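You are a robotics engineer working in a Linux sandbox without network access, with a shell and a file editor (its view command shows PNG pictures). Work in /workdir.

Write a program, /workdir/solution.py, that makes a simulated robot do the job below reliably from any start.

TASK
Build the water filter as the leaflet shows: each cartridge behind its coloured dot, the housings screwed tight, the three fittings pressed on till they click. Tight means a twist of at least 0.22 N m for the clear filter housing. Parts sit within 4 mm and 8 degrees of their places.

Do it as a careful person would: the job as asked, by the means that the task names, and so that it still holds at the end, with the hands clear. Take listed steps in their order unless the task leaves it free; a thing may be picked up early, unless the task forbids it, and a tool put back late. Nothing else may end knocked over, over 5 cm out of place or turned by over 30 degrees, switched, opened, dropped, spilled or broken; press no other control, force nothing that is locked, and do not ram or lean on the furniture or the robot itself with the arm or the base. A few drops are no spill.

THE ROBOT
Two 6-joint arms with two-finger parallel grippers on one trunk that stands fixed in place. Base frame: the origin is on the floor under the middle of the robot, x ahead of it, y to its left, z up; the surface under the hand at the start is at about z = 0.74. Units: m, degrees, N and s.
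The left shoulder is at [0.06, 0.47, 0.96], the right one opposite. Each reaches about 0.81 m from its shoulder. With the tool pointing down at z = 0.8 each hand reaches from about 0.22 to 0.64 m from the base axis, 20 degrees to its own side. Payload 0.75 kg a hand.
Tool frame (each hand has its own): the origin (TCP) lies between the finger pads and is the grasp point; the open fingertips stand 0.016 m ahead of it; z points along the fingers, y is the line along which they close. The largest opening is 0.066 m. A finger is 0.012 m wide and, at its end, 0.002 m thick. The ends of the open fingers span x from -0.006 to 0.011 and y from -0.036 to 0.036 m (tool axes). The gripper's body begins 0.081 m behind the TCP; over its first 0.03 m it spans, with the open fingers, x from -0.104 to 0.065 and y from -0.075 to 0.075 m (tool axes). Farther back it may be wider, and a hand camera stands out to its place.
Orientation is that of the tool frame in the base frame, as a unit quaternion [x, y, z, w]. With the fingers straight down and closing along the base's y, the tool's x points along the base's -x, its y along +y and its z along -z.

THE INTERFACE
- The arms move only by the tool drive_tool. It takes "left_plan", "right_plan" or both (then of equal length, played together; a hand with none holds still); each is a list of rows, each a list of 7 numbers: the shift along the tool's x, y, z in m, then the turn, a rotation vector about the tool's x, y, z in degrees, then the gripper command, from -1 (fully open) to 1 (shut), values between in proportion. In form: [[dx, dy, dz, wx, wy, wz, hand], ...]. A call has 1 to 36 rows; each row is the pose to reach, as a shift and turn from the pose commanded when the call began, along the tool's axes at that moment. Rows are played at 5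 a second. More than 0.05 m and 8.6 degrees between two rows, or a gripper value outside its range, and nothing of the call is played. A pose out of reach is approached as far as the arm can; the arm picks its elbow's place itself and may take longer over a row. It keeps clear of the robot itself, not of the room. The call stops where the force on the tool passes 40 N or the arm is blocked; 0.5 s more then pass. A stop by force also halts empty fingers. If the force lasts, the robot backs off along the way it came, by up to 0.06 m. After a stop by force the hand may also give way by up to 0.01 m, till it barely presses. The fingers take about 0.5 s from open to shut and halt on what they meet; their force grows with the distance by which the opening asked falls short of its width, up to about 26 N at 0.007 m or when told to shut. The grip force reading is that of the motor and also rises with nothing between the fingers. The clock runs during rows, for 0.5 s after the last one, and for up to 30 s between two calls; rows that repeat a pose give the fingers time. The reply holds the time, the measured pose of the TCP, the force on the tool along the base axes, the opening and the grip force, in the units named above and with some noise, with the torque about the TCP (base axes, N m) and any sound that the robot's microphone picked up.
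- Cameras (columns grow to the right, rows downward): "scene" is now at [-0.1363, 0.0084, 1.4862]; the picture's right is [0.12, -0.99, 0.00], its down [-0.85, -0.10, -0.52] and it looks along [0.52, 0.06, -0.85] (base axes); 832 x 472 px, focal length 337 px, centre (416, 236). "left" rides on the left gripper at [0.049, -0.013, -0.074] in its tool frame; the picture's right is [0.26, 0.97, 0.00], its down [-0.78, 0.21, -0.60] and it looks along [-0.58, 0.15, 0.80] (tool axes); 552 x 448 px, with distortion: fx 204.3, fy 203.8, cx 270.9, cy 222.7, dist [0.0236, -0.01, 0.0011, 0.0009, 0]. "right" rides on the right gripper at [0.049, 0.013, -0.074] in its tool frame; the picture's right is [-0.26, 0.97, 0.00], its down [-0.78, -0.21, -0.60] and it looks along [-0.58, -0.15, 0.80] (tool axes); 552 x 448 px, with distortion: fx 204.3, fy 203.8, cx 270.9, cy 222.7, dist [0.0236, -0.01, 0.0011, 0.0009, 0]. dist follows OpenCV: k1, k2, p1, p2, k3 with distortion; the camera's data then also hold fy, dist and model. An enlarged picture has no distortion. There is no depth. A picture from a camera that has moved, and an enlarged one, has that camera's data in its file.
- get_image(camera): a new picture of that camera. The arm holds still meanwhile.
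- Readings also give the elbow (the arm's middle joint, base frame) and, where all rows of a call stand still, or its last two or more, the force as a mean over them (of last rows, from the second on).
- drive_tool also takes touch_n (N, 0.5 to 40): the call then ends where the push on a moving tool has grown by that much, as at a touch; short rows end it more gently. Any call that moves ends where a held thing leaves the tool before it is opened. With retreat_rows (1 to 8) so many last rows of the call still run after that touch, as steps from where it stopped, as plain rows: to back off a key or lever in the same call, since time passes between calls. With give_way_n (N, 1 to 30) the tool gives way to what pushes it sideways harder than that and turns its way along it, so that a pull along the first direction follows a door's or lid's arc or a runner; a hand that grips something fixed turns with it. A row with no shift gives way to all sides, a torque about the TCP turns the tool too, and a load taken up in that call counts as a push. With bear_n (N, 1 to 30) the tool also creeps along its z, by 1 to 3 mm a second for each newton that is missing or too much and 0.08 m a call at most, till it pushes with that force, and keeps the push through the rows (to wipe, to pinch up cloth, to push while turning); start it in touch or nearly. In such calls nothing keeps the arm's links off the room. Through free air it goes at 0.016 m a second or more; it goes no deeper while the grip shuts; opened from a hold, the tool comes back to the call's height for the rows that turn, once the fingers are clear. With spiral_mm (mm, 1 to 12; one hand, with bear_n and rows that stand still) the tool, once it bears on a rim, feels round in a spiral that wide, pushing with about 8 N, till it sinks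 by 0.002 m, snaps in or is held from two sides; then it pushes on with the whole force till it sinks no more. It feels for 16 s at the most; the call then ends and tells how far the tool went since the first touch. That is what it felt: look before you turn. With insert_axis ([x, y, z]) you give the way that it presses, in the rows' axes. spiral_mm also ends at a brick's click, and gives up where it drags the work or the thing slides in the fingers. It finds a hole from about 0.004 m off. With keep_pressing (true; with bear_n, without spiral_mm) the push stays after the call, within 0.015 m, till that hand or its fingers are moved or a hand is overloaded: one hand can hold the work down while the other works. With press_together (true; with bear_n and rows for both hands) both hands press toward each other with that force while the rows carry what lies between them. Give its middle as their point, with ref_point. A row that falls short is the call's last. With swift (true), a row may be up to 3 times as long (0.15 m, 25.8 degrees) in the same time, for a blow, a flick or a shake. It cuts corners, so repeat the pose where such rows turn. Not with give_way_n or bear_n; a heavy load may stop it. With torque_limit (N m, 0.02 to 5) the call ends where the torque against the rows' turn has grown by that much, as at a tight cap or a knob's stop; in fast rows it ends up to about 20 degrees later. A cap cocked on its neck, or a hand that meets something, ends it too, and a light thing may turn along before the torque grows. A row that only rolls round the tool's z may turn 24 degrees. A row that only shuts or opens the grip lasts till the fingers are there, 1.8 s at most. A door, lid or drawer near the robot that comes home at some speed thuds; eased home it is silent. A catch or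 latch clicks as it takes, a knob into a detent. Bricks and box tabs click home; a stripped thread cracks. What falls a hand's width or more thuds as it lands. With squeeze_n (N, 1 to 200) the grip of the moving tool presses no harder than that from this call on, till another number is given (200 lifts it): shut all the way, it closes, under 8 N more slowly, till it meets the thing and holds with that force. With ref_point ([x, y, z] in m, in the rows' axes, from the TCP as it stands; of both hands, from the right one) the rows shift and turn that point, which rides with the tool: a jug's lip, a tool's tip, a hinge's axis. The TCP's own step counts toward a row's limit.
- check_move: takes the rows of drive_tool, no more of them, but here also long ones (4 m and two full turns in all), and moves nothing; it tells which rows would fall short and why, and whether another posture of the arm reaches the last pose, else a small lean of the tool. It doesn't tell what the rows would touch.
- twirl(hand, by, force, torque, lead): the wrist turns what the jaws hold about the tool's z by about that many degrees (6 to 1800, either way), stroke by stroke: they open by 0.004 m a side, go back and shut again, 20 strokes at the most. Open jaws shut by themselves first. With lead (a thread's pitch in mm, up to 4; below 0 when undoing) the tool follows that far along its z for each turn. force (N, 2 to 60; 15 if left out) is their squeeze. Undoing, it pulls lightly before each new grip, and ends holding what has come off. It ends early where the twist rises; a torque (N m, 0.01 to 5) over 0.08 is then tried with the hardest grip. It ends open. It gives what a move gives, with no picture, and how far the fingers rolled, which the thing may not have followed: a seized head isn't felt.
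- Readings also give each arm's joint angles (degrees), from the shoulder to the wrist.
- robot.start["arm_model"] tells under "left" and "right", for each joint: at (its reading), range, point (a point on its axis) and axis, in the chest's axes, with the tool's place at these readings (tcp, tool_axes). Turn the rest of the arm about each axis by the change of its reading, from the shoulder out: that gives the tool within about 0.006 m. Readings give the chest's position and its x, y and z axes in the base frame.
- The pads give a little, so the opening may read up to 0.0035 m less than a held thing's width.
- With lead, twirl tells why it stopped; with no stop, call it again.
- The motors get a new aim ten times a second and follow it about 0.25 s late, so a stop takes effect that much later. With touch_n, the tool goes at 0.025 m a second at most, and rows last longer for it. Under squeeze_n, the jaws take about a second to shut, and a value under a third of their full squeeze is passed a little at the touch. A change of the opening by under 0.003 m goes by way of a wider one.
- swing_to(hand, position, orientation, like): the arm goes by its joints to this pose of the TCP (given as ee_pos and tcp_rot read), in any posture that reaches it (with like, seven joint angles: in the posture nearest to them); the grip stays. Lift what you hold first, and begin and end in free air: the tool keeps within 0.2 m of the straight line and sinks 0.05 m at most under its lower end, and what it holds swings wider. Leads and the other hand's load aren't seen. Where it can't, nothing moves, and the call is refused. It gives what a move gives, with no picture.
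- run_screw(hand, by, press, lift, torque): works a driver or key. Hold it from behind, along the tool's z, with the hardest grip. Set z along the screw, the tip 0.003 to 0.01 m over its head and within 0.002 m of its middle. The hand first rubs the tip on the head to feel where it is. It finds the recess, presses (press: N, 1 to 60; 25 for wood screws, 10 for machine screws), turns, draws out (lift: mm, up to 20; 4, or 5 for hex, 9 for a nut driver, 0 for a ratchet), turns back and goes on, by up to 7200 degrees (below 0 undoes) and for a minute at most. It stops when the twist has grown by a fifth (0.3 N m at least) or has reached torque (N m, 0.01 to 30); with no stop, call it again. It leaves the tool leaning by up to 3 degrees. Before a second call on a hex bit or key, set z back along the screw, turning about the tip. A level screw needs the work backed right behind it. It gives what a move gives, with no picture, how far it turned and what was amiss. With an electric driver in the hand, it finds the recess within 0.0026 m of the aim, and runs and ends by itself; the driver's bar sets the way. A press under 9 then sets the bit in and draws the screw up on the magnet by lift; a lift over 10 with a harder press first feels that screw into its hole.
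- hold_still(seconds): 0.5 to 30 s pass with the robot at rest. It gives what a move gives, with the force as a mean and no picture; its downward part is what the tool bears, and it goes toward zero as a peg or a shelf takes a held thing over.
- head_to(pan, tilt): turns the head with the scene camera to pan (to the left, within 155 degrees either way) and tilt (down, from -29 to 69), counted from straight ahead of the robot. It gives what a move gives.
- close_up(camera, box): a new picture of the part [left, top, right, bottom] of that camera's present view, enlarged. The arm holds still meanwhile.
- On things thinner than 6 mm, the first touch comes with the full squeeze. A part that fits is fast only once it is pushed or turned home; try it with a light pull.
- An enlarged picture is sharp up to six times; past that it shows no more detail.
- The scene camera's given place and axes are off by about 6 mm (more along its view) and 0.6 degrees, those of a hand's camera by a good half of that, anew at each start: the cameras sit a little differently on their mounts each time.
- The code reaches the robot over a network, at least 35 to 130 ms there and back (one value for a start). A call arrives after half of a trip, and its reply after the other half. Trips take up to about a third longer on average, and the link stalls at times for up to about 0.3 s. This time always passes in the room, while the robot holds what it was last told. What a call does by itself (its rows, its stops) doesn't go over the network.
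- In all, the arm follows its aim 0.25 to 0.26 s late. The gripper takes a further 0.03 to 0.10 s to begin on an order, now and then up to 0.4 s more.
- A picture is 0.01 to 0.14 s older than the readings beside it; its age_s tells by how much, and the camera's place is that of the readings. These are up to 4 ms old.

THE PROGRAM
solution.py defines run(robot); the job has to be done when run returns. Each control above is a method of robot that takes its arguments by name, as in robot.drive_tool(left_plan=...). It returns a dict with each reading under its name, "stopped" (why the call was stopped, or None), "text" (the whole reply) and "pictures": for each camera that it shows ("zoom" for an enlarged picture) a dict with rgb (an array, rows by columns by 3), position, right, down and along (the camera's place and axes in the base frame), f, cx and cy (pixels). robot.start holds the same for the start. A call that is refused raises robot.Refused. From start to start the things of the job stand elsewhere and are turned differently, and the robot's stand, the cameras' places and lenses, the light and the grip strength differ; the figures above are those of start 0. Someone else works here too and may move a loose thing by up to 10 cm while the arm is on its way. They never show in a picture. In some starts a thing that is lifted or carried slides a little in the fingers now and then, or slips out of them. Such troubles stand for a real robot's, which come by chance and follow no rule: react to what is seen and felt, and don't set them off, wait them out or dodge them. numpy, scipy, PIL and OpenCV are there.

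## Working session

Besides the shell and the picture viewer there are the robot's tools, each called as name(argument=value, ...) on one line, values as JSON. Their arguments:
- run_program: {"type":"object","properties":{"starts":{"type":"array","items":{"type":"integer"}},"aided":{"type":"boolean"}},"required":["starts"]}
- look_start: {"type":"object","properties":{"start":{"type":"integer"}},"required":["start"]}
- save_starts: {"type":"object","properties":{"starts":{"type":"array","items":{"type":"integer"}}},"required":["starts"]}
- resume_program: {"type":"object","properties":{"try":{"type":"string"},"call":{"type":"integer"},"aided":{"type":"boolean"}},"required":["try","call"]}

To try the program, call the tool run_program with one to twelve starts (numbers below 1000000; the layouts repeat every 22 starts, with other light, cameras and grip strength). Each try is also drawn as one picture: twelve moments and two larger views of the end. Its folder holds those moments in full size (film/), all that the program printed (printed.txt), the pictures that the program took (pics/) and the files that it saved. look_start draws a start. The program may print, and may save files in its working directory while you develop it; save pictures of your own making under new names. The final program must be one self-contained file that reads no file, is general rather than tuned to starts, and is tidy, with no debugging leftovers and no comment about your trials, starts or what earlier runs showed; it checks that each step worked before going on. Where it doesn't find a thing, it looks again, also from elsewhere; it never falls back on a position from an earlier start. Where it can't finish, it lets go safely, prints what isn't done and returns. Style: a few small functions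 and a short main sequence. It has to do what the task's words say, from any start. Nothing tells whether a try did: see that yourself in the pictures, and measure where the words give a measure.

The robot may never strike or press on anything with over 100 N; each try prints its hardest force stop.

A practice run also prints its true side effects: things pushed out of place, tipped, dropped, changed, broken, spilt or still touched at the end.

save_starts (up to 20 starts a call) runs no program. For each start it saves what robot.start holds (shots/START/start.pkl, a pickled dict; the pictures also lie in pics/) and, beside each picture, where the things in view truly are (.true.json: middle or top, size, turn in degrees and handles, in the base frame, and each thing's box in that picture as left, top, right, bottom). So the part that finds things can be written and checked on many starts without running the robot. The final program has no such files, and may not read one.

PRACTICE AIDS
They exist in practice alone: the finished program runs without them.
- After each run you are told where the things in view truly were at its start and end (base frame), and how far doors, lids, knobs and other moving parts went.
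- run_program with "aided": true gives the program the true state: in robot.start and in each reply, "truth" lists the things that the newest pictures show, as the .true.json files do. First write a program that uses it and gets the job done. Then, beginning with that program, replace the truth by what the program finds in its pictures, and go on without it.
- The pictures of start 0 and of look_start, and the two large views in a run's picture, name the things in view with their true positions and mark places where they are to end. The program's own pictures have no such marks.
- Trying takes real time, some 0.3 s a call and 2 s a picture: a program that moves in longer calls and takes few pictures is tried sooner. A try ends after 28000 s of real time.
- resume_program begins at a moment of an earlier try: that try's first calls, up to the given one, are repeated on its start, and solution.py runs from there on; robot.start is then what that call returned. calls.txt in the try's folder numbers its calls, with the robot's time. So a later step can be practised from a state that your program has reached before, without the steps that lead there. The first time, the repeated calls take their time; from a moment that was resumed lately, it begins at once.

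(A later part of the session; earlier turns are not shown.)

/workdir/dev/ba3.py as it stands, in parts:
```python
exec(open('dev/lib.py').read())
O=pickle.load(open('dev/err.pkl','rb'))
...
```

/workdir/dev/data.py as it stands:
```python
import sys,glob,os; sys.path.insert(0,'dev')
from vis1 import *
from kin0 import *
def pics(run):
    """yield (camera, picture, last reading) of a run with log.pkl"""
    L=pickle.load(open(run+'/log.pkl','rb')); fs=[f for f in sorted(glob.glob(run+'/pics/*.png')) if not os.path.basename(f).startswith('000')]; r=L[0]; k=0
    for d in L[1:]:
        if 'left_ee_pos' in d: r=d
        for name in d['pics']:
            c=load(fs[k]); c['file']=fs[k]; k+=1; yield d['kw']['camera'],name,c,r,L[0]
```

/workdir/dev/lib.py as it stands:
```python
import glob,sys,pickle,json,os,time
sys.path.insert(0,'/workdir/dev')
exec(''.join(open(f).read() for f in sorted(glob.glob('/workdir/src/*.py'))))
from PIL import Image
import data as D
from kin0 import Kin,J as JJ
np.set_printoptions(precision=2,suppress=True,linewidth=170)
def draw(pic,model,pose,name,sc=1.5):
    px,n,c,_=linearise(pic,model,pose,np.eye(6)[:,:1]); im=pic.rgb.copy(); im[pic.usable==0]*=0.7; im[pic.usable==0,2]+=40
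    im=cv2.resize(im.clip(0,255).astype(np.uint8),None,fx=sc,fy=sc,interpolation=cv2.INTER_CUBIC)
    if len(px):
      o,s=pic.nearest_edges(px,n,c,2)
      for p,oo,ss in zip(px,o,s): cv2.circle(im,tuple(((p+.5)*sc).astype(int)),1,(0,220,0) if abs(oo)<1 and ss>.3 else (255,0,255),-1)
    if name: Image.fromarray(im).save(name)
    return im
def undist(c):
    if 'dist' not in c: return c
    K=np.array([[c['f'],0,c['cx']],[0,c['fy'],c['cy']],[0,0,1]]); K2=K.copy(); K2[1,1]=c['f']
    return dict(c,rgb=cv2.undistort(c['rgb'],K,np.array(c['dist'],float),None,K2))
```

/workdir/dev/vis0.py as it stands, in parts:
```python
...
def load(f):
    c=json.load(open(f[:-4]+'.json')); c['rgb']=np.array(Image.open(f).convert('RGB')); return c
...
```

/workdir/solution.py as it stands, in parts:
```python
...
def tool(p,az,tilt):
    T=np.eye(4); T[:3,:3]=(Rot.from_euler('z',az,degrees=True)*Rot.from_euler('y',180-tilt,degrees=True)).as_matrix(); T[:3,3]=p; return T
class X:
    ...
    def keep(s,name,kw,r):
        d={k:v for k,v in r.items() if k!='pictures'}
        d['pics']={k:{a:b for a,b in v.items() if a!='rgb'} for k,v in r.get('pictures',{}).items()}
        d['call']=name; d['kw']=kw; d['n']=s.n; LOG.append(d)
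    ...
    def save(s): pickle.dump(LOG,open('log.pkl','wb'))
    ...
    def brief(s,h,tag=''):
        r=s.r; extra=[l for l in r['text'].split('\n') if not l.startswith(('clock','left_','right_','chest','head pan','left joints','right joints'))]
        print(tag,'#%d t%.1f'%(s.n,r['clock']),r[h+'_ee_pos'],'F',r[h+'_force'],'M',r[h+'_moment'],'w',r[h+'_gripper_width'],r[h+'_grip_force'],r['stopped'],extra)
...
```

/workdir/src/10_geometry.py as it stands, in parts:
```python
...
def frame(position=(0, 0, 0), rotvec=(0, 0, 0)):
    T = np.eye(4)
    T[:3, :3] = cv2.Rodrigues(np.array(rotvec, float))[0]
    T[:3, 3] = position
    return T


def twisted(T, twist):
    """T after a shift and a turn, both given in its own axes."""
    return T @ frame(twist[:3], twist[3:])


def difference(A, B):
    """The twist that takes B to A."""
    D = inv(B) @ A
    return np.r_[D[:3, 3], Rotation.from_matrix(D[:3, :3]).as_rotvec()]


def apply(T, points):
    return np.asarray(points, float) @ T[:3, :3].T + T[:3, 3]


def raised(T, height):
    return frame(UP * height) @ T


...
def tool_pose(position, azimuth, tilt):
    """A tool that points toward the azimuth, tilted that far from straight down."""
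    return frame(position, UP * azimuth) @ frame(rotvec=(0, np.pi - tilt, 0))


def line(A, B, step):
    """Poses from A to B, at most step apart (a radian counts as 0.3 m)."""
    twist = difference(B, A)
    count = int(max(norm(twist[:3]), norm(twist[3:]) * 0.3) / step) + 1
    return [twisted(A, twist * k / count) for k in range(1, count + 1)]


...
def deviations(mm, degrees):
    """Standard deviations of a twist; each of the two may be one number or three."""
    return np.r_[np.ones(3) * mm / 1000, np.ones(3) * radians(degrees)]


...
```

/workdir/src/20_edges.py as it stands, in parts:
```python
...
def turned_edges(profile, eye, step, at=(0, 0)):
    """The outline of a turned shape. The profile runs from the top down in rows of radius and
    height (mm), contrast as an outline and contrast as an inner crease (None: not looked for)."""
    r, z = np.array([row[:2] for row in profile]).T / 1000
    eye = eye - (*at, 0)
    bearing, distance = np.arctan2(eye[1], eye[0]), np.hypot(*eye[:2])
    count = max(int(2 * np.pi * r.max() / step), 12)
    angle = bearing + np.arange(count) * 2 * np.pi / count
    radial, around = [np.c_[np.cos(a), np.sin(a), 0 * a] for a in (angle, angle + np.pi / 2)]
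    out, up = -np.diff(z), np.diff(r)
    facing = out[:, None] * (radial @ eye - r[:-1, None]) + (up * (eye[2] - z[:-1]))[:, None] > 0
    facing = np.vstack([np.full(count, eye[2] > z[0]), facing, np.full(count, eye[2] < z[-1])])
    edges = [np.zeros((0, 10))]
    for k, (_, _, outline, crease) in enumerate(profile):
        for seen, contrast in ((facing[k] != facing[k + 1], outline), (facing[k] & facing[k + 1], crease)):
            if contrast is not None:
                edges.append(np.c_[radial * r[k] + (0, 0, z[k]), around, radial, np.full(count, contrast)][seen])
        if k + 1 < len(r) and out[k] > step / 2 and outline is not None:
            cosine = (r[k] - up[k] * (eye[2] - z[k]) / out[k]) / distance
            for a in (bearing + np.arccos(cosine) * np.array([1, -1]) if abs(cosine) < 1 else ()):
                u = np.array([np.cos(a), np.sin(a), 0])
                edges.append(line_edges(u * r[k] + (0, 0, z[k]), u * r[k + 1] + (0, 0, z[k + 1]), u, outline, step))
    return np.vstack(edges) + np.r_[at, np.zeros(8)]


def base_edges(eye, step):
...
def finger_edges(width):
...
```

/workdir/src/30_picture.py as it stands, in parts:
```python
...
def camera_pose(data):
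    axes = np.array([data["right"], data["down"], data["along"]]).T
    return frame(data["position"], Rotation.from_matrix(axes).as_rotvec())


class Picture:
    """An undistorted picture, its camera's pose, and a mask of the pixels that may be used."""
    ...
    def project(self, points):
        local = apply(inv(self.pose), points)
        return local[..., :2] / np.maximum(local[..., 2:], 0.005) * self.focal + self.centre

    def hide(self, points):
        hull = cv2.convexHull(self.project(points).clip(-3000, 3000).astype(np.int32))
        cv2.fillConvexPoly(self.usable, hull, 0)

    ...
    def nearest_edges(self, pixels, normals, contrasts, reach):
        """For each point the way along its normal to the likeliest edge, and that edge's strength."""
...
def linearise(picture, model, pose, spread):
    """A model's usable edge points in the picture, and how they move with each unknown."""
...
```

```bash
cd /workdir
cat > src/40_belief.py <<'EOF'
# ---------------------------------------------------------------- what is known, and how well

class Belief:
    """A Kalman filter over all that is uncertain; each arm, camera and thing owns a block of it."""

    def __init__(self):
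        self.mean, self.covariance = np.zeros(0), np.zeros((0, 0))

    def add(self, spread):
        self.mean = np.r_[self.mean, 0 * spread]
        self.covariance = block_diag(self.covariance, np.diag(spread ** 2))
        return slice(len(self.mean) - len(spread), len(self.mean))

    def loosen(self, block, covariance, keep=1.0):
        self.mean[block] *= keep
        self.covariance[block] *= keep
        self.covariance[:, block] *= keep
        self.covariance[block, block] += covariance

    def slope(self, pose_of):
        pose = pose_of(self.mean)
        return np.array([difference(pose_of(self.mean + step), pose) for step in np.eye(len(self.mean)) * 1e-5]).T * 1e5

    def replace(self, block, pose_of):
        """Let the block stand for the error of that pose from now on."""
        change = np.eye(len(self.mean))
        change[block] = self.slope(pose_of)
        self.covariance = change @ self.covariance @ change.T
        self.mean[block] = 0

    def spread(self, pose_of, noise):
        """The spread of a pose, and how unit normal unknowns of that spread bear on the belief."""
        slope = self.slope(pose_of)
        spread = cholesky(slope @ self.covariance @ slope.T + np.diag(noise ** 2))
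        return spread, self.covariance @ slope.T @ inv(spread).T

    def learn(self, gain, found):
        self.mean += gain @ found.unknowns
        self.covariance -= gain @ (np.eye(6) - found.covariance) @ gain.T


class Thing:
    """A thing with an uncertain pose, either in the room or on its carrier (a hand, the base)."""

    def __init__(self, belief, shape):
        self.belief, self.shape, self.block = belief, shape, belief.add(np.zeros(6))
        self.carrier, self.anchor = None, None

    def pose(self, x=None):
        own = twisted(self.anchor, (self.belief.mean if x is None else x)[self.block])
        return self.carrier.pose(x) @ own if self.carrier else own

    def put(self, anchor, spread, carrier=None):
        self.carrier, self.anchor = carrier, anchor
        self.belief.loosen(self.block, np.diag(spread ** 2), keep=0)

    def loosen(self, spread):
        self.belief.loosen(self.block, np.diag(spread ** 2))

    def hand_to(self, carrier):
        def relative(x):
            return inv(carrier.pose(x)) @ self.pose(x)
        anchor = relative(self.belief.mean)
        self.belief.replace(self.block, relative)
        self.carrier, self.anchor = carrier, anchor


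class Camera:
    """A camera that sits a little off its given place, on the head or on a hand."""

    def __init__(self, robot, belief, name, mount_error, arm=None):
        self.robot, self.belief, self.name, self.arm = robot, belief, name, arm
        self.block = belief.add(mount_error)
        self.lens = robot.start["pictures"][name]
        self.given = (inv(arm.reading) if arm else np.eye(4)) @ camera_pose(self.lens)

    def pose(self, x=None):
        own = twisted(self.given, (self.belief.mean if x is None else x)[self.block])
        return self.arm.pose(x) @ own if self.arm else own

    def picture(self, points):
        """An enlarged picture that shows as much of these points as the camera sees."""
        size = np.array(self.lens["rgb"].shape[1::-1])
        pixels = Picture(self.lens, self.pose()).project(points).clip(0, size)
        extent = size * np.clip((np.ptp(pixels, axis=0) / size).max() * 1.05, 0.17, 1)
        corner = ((pixels.min(0) + pixels.max(0) - extent) / 2).clip(0, size - extent)
        reply = self.robot.close_up(camera=self.name, box=[int(v) for v in (*corner, *(corner + extent))])
        return Picture(reply["pictures"]["zoom"], self.pose())

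EOF
cat > src/50_arm.py <<'EOF'
# ---------------------------------------------------------------- arms

UPPER_ARM, FOREARM, HAND = 0.3059, 0.3, 0.2
ELBOW_CRANK = radians([0, -11.31, 11.31, 0, 0, 0])
JOINTS = [0, 1, 3, 4, 5, 6]
OPEN = 0.066
FLEX = deviations(1.3, 0.4)


class Arm:
    """An arm whose readings are off by joint offsets and flex, and whose joints stick."""

    def __init__(self, robot, belief, side):
        self.robot, self.belief, self.side = robot, belief, side
        model = robot.start["arm_model"][side]
        self.shoulder = np.add(model["point"][1], robot.start["chest position"])
        self.mirror = np.where([1, 0, 0, 1, 0, 1], -np.sign(self.shoulder[1]), 1)
        self.limits = np.sort((radians(model["range"])[JOINTS].T - ELBOW_CRANK) * self.mirror, axis=0)
        self.limits += radians([[3, 3, 30, 4, 4, 4], [-3, -2, -8, -4, -4, -4]])
        self.offsets = belief.add(np.r_[radians([1.5, 1.5, 1.5, 2, 2, 3.5]), 0.002, 0.002, 0.002])
        self.flex = belief.add(FLEX)
        self.leads = radians([[-0.15, -1.8, -0.6, -0.15, -0.4, -0.2], [0.15, -0.1, 0, 0.15, 0.15, 0.2]])
        self.reading, self.opening = None, OPEN
        self.read(robot.start)
        self.command = self.reading
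        self.camera = Camera(robot, belief, side, deviations(np.array([3.5, 3.5, 6]), 0.4), self)

    def forward(self, angles):
        azimuth, lean, elbow, *wrist = angles
        T = frame(self.shoulder, UP * azimuth) @ frame(rotvec=(0, lean, 0)) @ frame(UP * UPPER_ARM, (0, elbow, 0))
        return T @ frame(UP * FOREARM, UP * wrist[0]) @ frame(rotvec=(0, wrist[1], 0)) @ frame(UP * HAND, UP * wrist[2])

    def inverse(self, poses, roll=0.0):
        """Joint angles for the poses, stretched out where too far, with the forearm's roll near roll."""
        poses = np.array(poses)
        wrist = poses[:, :3, 3] - HAND * poses[:, :3, 2] - self.shoulder
        span = norm(wrist, axis=1)
        azimuth = np.arctan2(wrist[:, 1], wrist[:, 0])
        elbow = np.arccos(((span ** 2 - UPPER_ARM ** 2 - FOREARM ** 2) / (2 * UPPER_ARM * FOREARM)).clip(-1, 1))
        lean = np.arccos(wrist[:, 2] / span) - np.arctan2(FOREARM * np.sin(elbow), UPPER_ARM + FOREARM * np.cos(elbow))
        R = Rotation.from_euler("ZY", np.c_[azimuth, lean + elbow]).inv().as_matrix() @ poses[:, :3, :3]
        flip = np.where(R[:, 0, 2] * np.cos(roll) + R[:, 1, 2] * np.sin(roll) < 0, -1, 1)
        return np.c_[azimuth, lean, elbow, np.arctan2(flip * R[:, 1, 2], flip * R[:, 0, 2]),
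                     flip * np.arccos(R[:, 2, 2].clip(-1, 1)), np.arctan2(flip * R[:, 2, 1], -flip * R[:, 2, 0])]

    def pose(self, x=None):
        """Where the tool truly is."""
        x = self.belief.mean if x is None else x
        return frame(x[self.offsets][6:]) @ twisted(self.forward(self.angles + x[self.offsets][:6]), x[self.flex])

    def angles_for(self, poses, roll=0.0):
        """What the joints read when the tool is truly at these poses."""
        x = self.belief.mean
        return self.inverse(frame(-x[self.offsets][6:]) @ np.array(poses) @ inv(twisted(np.eye(4), x[self.flex])),
                            roll) - x[self.offsets][:6]

    def read(self, reply):
        before, self.reply = self.reading, reply
        self.reading = frame(reply[self.side + "_ee_pos"], Rotation.from_quat(reply[self.side + "_tcp_rot"]).as_rotvec())
        self.angles = self.inverse([self.reading], radians(reply[self.side + "_joint angles"][4]) * self.mirror[3])[0]
        self.width, self.force = reply[self.side + "_gripper_width"], np.array(reply[self.side + "_force"])
        if before is not None:
            keep = np.exp(-norm(difference(self.reading, before) * [4, 4, 4, 1, 1, 1]))
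            self.belief.loosen(self.flex, np.diag(FLEX ** 2) * (1 - keep ** 2), keep)

    def drive(self, commands, **options):
        """Play commanded poses; tells why it stopped, if it did."""
        commands = line(self.command, commands[0], 0.04) + commands[1:]
        for first in range(0, len(commands), 36):
            twists = [difference(pose, self.command) for pose in commands[first:first + 36]]
            rows = [[*t[:3].tolist(), *np.degrees(t[3:]).tolist(), 1 - 2 * self.opening / OPEN] for t in twists]
            self.read(self.robot.drive_tool(**{self.side + "_plan": rows}, **options))
            if self.reply["stopped"]:
                self.command = self.reading
                return self.reply["stopped"]
            self.command = twisted(self.command, twists[-1])

    def follow(self, poses, free=True, **options):
        """Go through true poses, leading each joint by what its friction takes up."""
        start = self.angles
        path = [start]
        for pose in poses:
            path.append(self.angles_for([pose], path[-1][3])[0])
        way = np.sign(np.diff(path, axis=0)) * (np.ptp(path, axis=0) > radians(0.04))
        commands = path[1:] + self.leads.mean(0) + way * np.diff(self.leads, axis=0) / 2
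        stopped = self.drive([self.forward(angles) for angles in commands], **options)
        if free and not stopped:
            surprise = (path[-1] - self.angles).clip(-0.02, 0.02) * abs(way[-1])
            far = np.clip(norm(path[-1] - start) / 0.3, 0, 1)
            self.leads += surprise * np.where(way[-1] == [[-1], [1]], 0.7, 0.7 * far)
            self.leads[0] = np.minimum(self.leads[0], self.leads[1])
        return stopped

    def move(self, pose, step=0.025, **options):
        return self.follow(line(self.pose(), pose, step), **options)

    def settle(self, pose, point=(0, 0, 0), tolerance=0.0005):
        """Creep up on a pose till that point of the tool is within the tolerance of its place."""
        for _ in range(8):
            miss = apply(self.pose(), point) - apply(pose, point)
            if norm(miss * (1, 1, 0.4)) < tolerance or self.move(pose, 0.01):
                break

    def swing(self, angles):
        pose = self.forward(angles)
        like = np.insert(np.degrees(angles * self.mirror + ELBOW_CRANK), 2, 0)
        self.read(self.robot.swing_to(hand=self.side, position=pose[:3, 3].tolist(), like=like.tolist(),
                                      orientation=Rotation.from_matrix(pose[:3, :3]).as_quat().tolist()))
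        self.command = self.reading if self.reply["stopped"] else pose

    def grip(self, opening, **options):
        self.opening = float(np.clip(opening, 0, OPEN))
        self.drive([self.command], **options)

EOF
python3 - <<'EOF'
s=open('/workdir/src/20_edges.py').read()
s=s.replace('2 * np.pi * r.max() / step','2 * np.pi * abs(r).max() / step')
open('/workdir/src/20_edges.py','w').write(s)
EOF
cat > dev/h.py <<'EOF'

# ---- experiment helpers
import pickle, time
from PIL import Image
np.set_printoptions(precision=2, suppress=True, linewidth=170)
def mm(v): return np.round(np.array(v) * ([1000] * 3 + [57.3] * 3)[:len(v)], 1)
def draw(pic, model, pose, name):
    px, n, c, _ = linearise(pic, model, pose, np.eye(6)[:, :1]); im = pic.rgb.copy(); im[pic.usable == 0] *= 0.8; im[pic.usable == 0, 2] += 30
    im = im.clip(0, 255).astype(np.uint8)
    if len(px):
        o, s = pic.nearest_edges(px, n, c, 2)
        for p, oo, ss in zip(px, o, s): cv2.circle(im, tuple(np.round(p).astype(int).tolist()), 1, (0, 220, 0) if abs(oo) < 1 and ss > .3 else (255, 0, 255), -1)
    Image.fromarray(im).save(name)
def extra(r): return [l[:200] for l in r['text'].split('\n') if not l.startswith(('clock', 'left_', 'right_', 'chest', 'head pan', 'left joints', 'right joints', 'truth'))]
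def brief(a, tag=''):
    r = a.reply; print(tag, 't%.0f' % r['clock'], mm(a.pose()[:3, 3]), 'F', r[a.side + '_force'], 'M', r[a.side + '_moment'], 'w', a.width, extra(r))
N = [0]
def observe(camera, picture, body, model, tag='', noise=deviations(0.25, 0.12), least=0.15):
    B = camera.belief; picture.pose = camera.pose()
    def seen(x): return picture.pose @ inv(camera.pose(x)) @ body.pose(x)
    spread, gain = B.spread(seen, noise); before = body.pose()
    f = fit(picture, model, before, spread); N[0] += 1
    draw(picture, model, f.pose, 'fit%03d_%s.jpg' % (N[0], tag))
    print(' fit%d' % N[0], tag, 'q%.2f' % f.quality, 'chi%.1f' % norm(f.unknowns), mm(difference(f.pose, before)), 'sd', mm(np.sqrt(np.diag(spread @ f.covariance @ spread.T))))
    if f.quality > least: B.learn(gain, f)
    return f
def hide_fingers(pic, a):
    for side in (1, -1): pic.hide(apply(a.pose(), (FINGER_HULL + (0, a.width / 2, 0)) * (1, side, 1)))
def calibrate(a):
    for w in (0.066, 0.025):
        a.grip(w); a.drive([a.command]); e = finger_edges(a.width)
        observe(a.camera, a.camera.picture(apply(a.pose(), [[.02, .06, .03], [.02, -.06, .03], [-.02, .05, -.03], [-.02, -.05, -.03]])), a, lambda eye, pose: e, 'fingers', deviations(0.15, 0.1))
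def look_base(a, base, pts=None):
    p = a.camera.picture(apply(base.pose(), [[x, y, z] for x in (-.07, .07) for y in (-.14, .14) for z in (0, .06)] if pts is None else pts)); hide_fingers(p, a)
    return observe(a.camera, p, base, lambda eye, pose: base_edges(eye, 0.002), 'base')
def truth(robot, name): return [t for t in robot.get_image(camera='scene')['truth'] if name in t['name']]
def show(robot, name): print('  truth', [(t['name'][:9], t['centre'], t['yaw'], t['tilt']) for t in truth(robot, name)])
def bearing(a, p): return np.arctan2(*(np.array(p)[:2] - a.shoulder[:2])[::-1])
def pinch(p, az, tilt): return tool_pose(p, az, radians(tilt)) @ frame((-0.003, 0, -0.010))
def setup(robot, sides=('left', 'right')):
    B = Belief(); arms = {s: Arm(robot, B, s) for s in ('left', 'right')}
    for s, a in arms.items():
        g = np.sign(a.shoulder[1]); a.swing(a.inverse([tool_pose((0.28, 0.38 * g, 1.05), -0.35 * g, 0)])[0])
    t = [t for t in robot.start['truth'] if 'base' in t['name']][0]
    base = Thing(B, None); base.put(frame((*t['centre'][:2], TABLE), UP * radians(t['yaw'] + 90)), deviations(np.array([.5, .5, .01]), np.array([.01, .01, .5])))
    robot.head_to(pan=0, tilt=45)
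    for s in sides:
        a = arms[s]; g = np.sign(a.shoulder[1]); b = base.pose()[:3, 3]
        p = b + (-0.1, 0.08 * g, 0.23); a.move(tool_pose(p, bearing(a, p), radians(15))); calibrate(a); a.grip(0.066); look_base(a, base)
        p = b + (-0.06, 0.04 * g, 0.19); a.move(tool_pose(p, bearing(a, p) + 0.5 * g, radians(30))); look_base(a, base)
        print('offsets', np.degrees(B.mean[a.offsets][:6]), 'mount', mm(B.mean[a.camera.block]))
        if s != sides[-1]: a.move(tool_pose((0.28, 0.38 * g, 1.05), -0.35 * g, 0))
    return B, arms, base
EOF
cat > dev/e5.py <<'EOF'
def run(robot):
    B, arms, base = setup(robot, ('right',)); a = arms['right']
    p = apply(base.pose(), (*BOSSES[2], 0.036)); az = bearing(a, p)
    for h in (0.1, 0.04):
        T = pinch(p + UP * h, az, 10); a.move(T)
        for i in range(4): print('miss', mm(a.pose()[:3, 3] - T[:3, 3]), np.degrees(a.leads).ravel()); a.move(T, 0.01)
        look_base(a, base)
    T = pinch(p + UP * 0.001, az, 10); a.move(T, 0.008); print('miss', mm(a.pose()[:3, 3] - T[:3, 3])); a.settle(T); print('miss', mm(a.pose()[:3, 3] - T[:3, 3]))
    look_base(a, base)
    a.grip(0); brief(a, 'grip'); look_base(a, base)
    C = a.command
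    for k in range(1, 8):
        a.drive([frame((0, -0.01 * k, 0)) @ C]); brief(a, 'pull')
    a.drive([a.reading]); a.grip(0.066); a.move(raised(a.pose(), 0.12)); show(robot, 'base')
EOF
cat > mk.sh <<'EOF'
#!/bin/sh
cat src/*.py dev/h.py "$@" > solution.py && python3 -m py_compile solution.py
EOF
chmod +x mk.sh; ./mk.sh dev/e5.py
python3 - <<'EOF'
import pickle,types
exec(open('/workdir/solution.py').read())
s=pickle.load(open('/workdir/shots/0/start.pkl','rb')); r=types.SimpleNamespace(start=s); B=Belief()
for h in('left','right'):
    a=Arm(r,B,h); print(np.degrees(a.angles*a.mirror+ELBOW_CRANK),s[h+'_joint angles'],mm(difference(a.pose(),a.reading)),np.degrees(a.limits),mm(a.camera.given[:3,3]))
t=time.time();B.slope(a.camera.pose);print(time.time()-t)
EOF
```

```text
[41.08  8.96 84.11 -0.07 87.9  40.86] [41.1, 9.0, 0.0, 84.1, 0.0, 87.9, 40.8] [ 0.  0.  0. -0.  0. -0.] [[-172.    -89.69   20.69 -171.   -101.   -171.  ]
 [ 172.     79.31  158.69  171.    122.    171.  ]] [ 47.7 -13.6 -73.7]
[42.32 13.62 81.11  0.04 86.17 42.09] [42.3, 13.7, 0.0, 81.0, 0.1, 86.2, 42.1] [ 0. -0.  0.  0.  0.  0.] [[-172.    -89.69   20.69 -171.   -101.   -171.  ]
 [ 172.     79.31  158.69  171.    122.    171.  ]] [ 47.8  13.  -74.4]
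0.028306007385253906
```

run_program(starts=[7], aided=true)

```text
start 7: the program ran to its end; ended at 46 s after 44 calls; force stops 0; side effects: none; picture: runs/009_start7/film.png
truly, at the start (base frame, m): water filter base middle [0.448, -0.006, 0.767], turned -89.0 degrees; orange sealing ring middle [0.359, 0.241, 0.743], turned -2.0 degrees; white cartridge middle [0.443, 0.187, 0.79], turned -123.0 degrees; blue end piece middle [0.234, -0.005, 0.746], turned -7.0 degrees; orange sealing ring middle [0.267, 0.266, 0.743], turned 5.0 degrees; black cartridge middle [0.374, 0.171, 0.79], turned 74.0 degrees; blue end piece middle [0.251, 0.047, 0.746], turned 82.0 degrees; orange sealing ring middle [0.247, 0.126, 0.743], turned 80.0 degrees; green cartridge middle [0.434, 0.28, 0.79], turned 124.0 degrees; blue end piece middle [0.342, -0.019, 0.746], turned 84.0 degrees; clear filter housing middle [0.476, -0.197, 0.802], turned 89.0 degrees; clear filter housing middle [0.45, -0.297, 0.802], turned 78.0 degrees; clear filter housing middle [0.308, -0.089, 0.802], turned 106.0 degrees; grey inlet elbow middle [0.381, -0.292, 0.755], turned -151.0 degrees; red flow knob middle [0.313, -0.283, 0.75], turned -115.0 degrees; swan neck spout middle [0.26, -0.223, 0.81], turned -95.0 degrees
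truly, at the end (base frame, m): water filter base middle [0.429, -0.042, 0.767], turned -89.0 degrees; orange sealing ring middle [0.359, 0.241, 0.743], turned -2.0 degrees; white cartridge middle [0.443, 0.187, 0.79], turned -123.0 degrees; blue end piece middle [0.234, -0.005, 0.746], turned -7.0 degrees; orange sealing ring middle [0.267, 0.266, 0.743], turned 5.0 degrees; black cartridge middle [0.374, 0.171, 0.79], turned 74.0 degrees; blue end piece middle [0.251, 0.047, 0.746], turned 82.0 degrees; orange sealing ring middle [0.247, 0.126, 0.743], turned 80.0 degrees; green cartridge middle [0.434, 0.28, 0.79], turned 124.0 degrees; blue end piece middle [0.342, -0.019, 0.746], turned 84.0 degrees; clear filter housing middle [0.528, -0.249, 0.768], turned 22.0 degrees; clear filter housing middle [0.45, -0.297, 0.802], turned 78.0 degrees; clear filter housing middle [0.308, -0.089, 0.802], turned 106.0 degrees; grey inlet elbow middle [0.381, -0.292, 0.755], turned -151.0 degrees; red flow knob middle [0.313, -0.283, 0.75], turned -115.0 degrees; swan neck spout middle [0.26, -0.223, 0.81], turned -95.0 degrees
 fit1 fingers q0.67 chi0.9 [-1.6 -1.1  3.7 -0.2  0.1  0.1] sd [0.1 0.1 0.3 0.3 0.3 0.2]
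 fit2 fingers q0.54 chi0.6 [-0.1  0.   0.1  0.  -0.   0. ] sd [0.1 0.1 0.3 0.3 0.3 0.2]
 fit3 base q0.33 chi0.9 [-1.5  9.1  5.4  1.1 -0.7  1.1] sd [0.3 0.1 0.4 0.1 0.2 0.1]
 fit4 base q0.42 chi0.8 [-0.8  0.6 -0.8  0.3  0.   0. ] sd [0.2 0.1 0.2 0.1 0.2 0.1]
offsets [-0.41  0.56 -0.56 -0.31  1.23  0.63] mount [ 0.7  0.7 -4.2 -0.  -0.  -0.2]
miss [ 3.6 -5.2 -2.3] [ 0.1  -1.95 -1.07 -0.17 -0.22 -0.15  0.4  -0.25 -0.47  0.13  0.33  0.25]
miss [-1.6  2.1  0.2] [ 0.09 -2.04 -0.88 -0.17 -0.23 -0.03  0.18 -0.25 -0.46  0.22  0.14  0.26]
miss [-0.5  2.5  0.9] [-0.07 -2.11 -0.87 -0.17 -0.26 -0.03  0.17 -0.25 -0.22  0.24  0.14  0.21]
miss [-0.3  1.  -0.9] [-0.15 -2.06 -0.87 -0.17  0.14 -0.07  0.17 -0.25 -0.47  0.24  0.15  0.21]
 fit5 base q0.45 chi1.1 [-0.6 -1.8 -0.9 -0.1  0.1  0.1] sd [0.1 0.1 0.2 0.2 0.2 0. ]
miss [1.8 0.8 1. ] [-0.07 -2.17 -0.69 -0.17 -0.11 -0.17  0.2  -0.51  0.01  0.21  0.07  0.16]
miss [1.4 0.4 0.8] [-0.07 -2.36 -0.67 -0.08 -0.5  -0.26  0.22 -0.52  0.51  0.21  0.06  0.16]
miss [-0.1 -0.6 -2.3] [-0.07 -2.53 -0.67 -0.08 -0.5  -0.15  0.22 -0.53  0.53  0.25  0.06  0.17]
miss [0.6 0.5 1.4] [-0.07 -2.43 -0.67 -0.08 -0.5  -0.15  0.22 -0.53  0.53  0.28  0.06  0.  ]
 fit6 base q0.48 chi0.7 [ 0.3 -0.1 -0.3  0.1 -0.2 -0. ] sd [0.1 0.1 0.3 0.2 0.2 0.1]
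miss [-1.3 -1.3 -1.5]
miss [ 0.2 -0.2 -0.1]
 fit7 base q0.38 chi1.0 [-0.2  0.2 -0.2  0.1 -0.3  0. ] sd [0.1 0.1 0.2 0.2 0.2 0.1]
grip t35 [472.7 -87.9 786.7] F [-0.9, 0.7, 5.2] M [-0.11, 0.06, -0.02] w 0.0457 []
 fit8 base q0.41 chi1.2 [ 0.3 -0.2 -0.3  0.  -0.1  0. ] sd [0.1 0.1 0.3 0.2 0.2 0.1]
pull t37 [472.3 -88.2 787. ] F [9.4, 10.3, 3.4] M [-0.26, -0.14, -0.17] w 0.0457 []
pull t38 [468.4 -92.2 786.8] F [8.2, 11.9, 1.7] M [-0.03, -0.27, -0.29] w 0.0457 []
pull t38 [464.6 -97.6 786.6] F [7.4, 13.9, 2.1] M [-0.12, -0.18, -0.41] w 0.0462 []
pull t39 [ 460.7 -104.   786.3] F [6.0, 13.6, 1.6] M [-0.03, -0.16, -0.39] w 0.0462 []
pull t40 [ 457.6 -110.2  786.4] F [6.2, 12.9, 1.3] M [0.1, 0.29, -0.39] w 0.0462 []
pull t41 [ 454.9 -117.3  786. ] F [2.4, 13.9, 5.0] M [-0.14, -0.37, -0.33] w 0.0459 []
pull t42 [ 453.4 -124.4  786. ] F [1.0, 13.6, 3.6] M [-0.13, -0.32, -0.34] w 0.046 []
  truth [('water fil', [0.429, -0.042, 0.767], -89.0, 0)]
```

View /workdir/runs/009_start7/film.png

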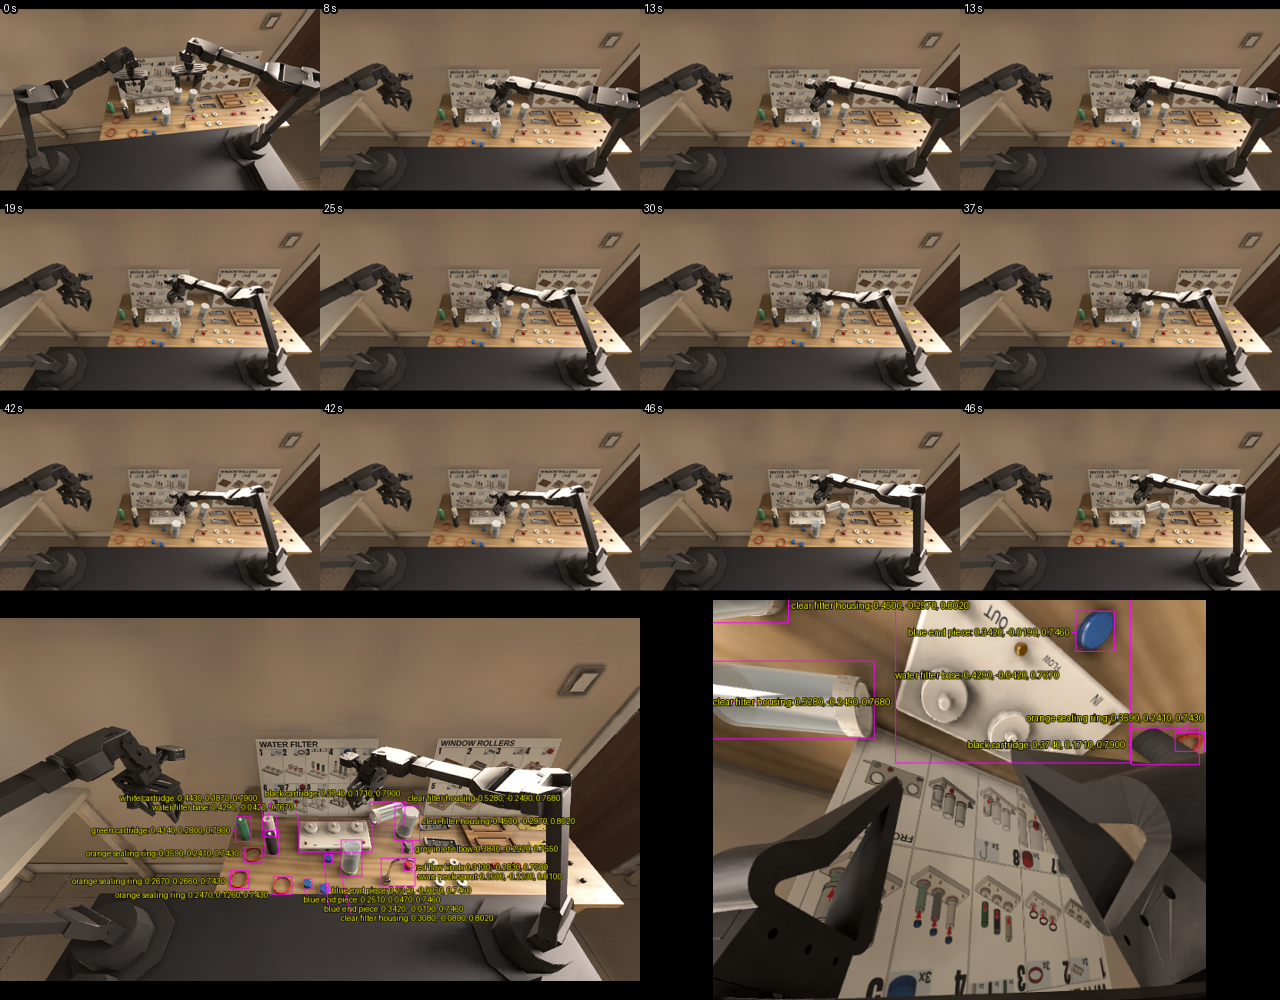

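```bash
cd /workdir
cat > dev/leaf.py <<'EOF'
exec(open('dev/lib.py').read())
ims=[]
for i in [0,1,2,3,5,7,8,9,10,17,18,14]:
    s=pickle.load(open(f'shots/{i}/start.pkl','rb')); c=s['pictures']['scene']; t=json.load(open(f'shots/{i}/pics/000_scene.true.json'))['things']
    b=[x for x in t if 'base' in x['name']][0]['centre']; p=Picture(c,camera_pose(c))
    X,Y=np.meshgrid(np.arange(0.85,0.15,-0.0022),np.arange(0.55,-0.8,-0.0022),indexing='ij')
    px=p.project(np.dstack([X,Y,X*0+.74])).astype(np.float32); im=cv2.remap(c['rgb'],px,None,cv2.INTER_CUBIC)
    f=lambda x,y:(int((0.55-y)/.0022),int((0.85-x)/.0022))
    cv2.line(im,f(b[0]+.075,b[1]+.21),f(b[0]+.075,b[1]-.21),(0,255,0),1)
    for x in t: cv2.circle(im,f(*x['centre'][:2]),2,(0,255,255),-1)
    cv2.putText(im,str(i),(5,20),0,.7,(255,255,0),2); ims.append(im)
Image.fromarray(np.vstack([np.hstack(ims[k:k+3]) for k in range(0,12,3)])).save('/tmp/m.png')
EOF
python3 dev/leaf.py
```

```text
(no output)
```

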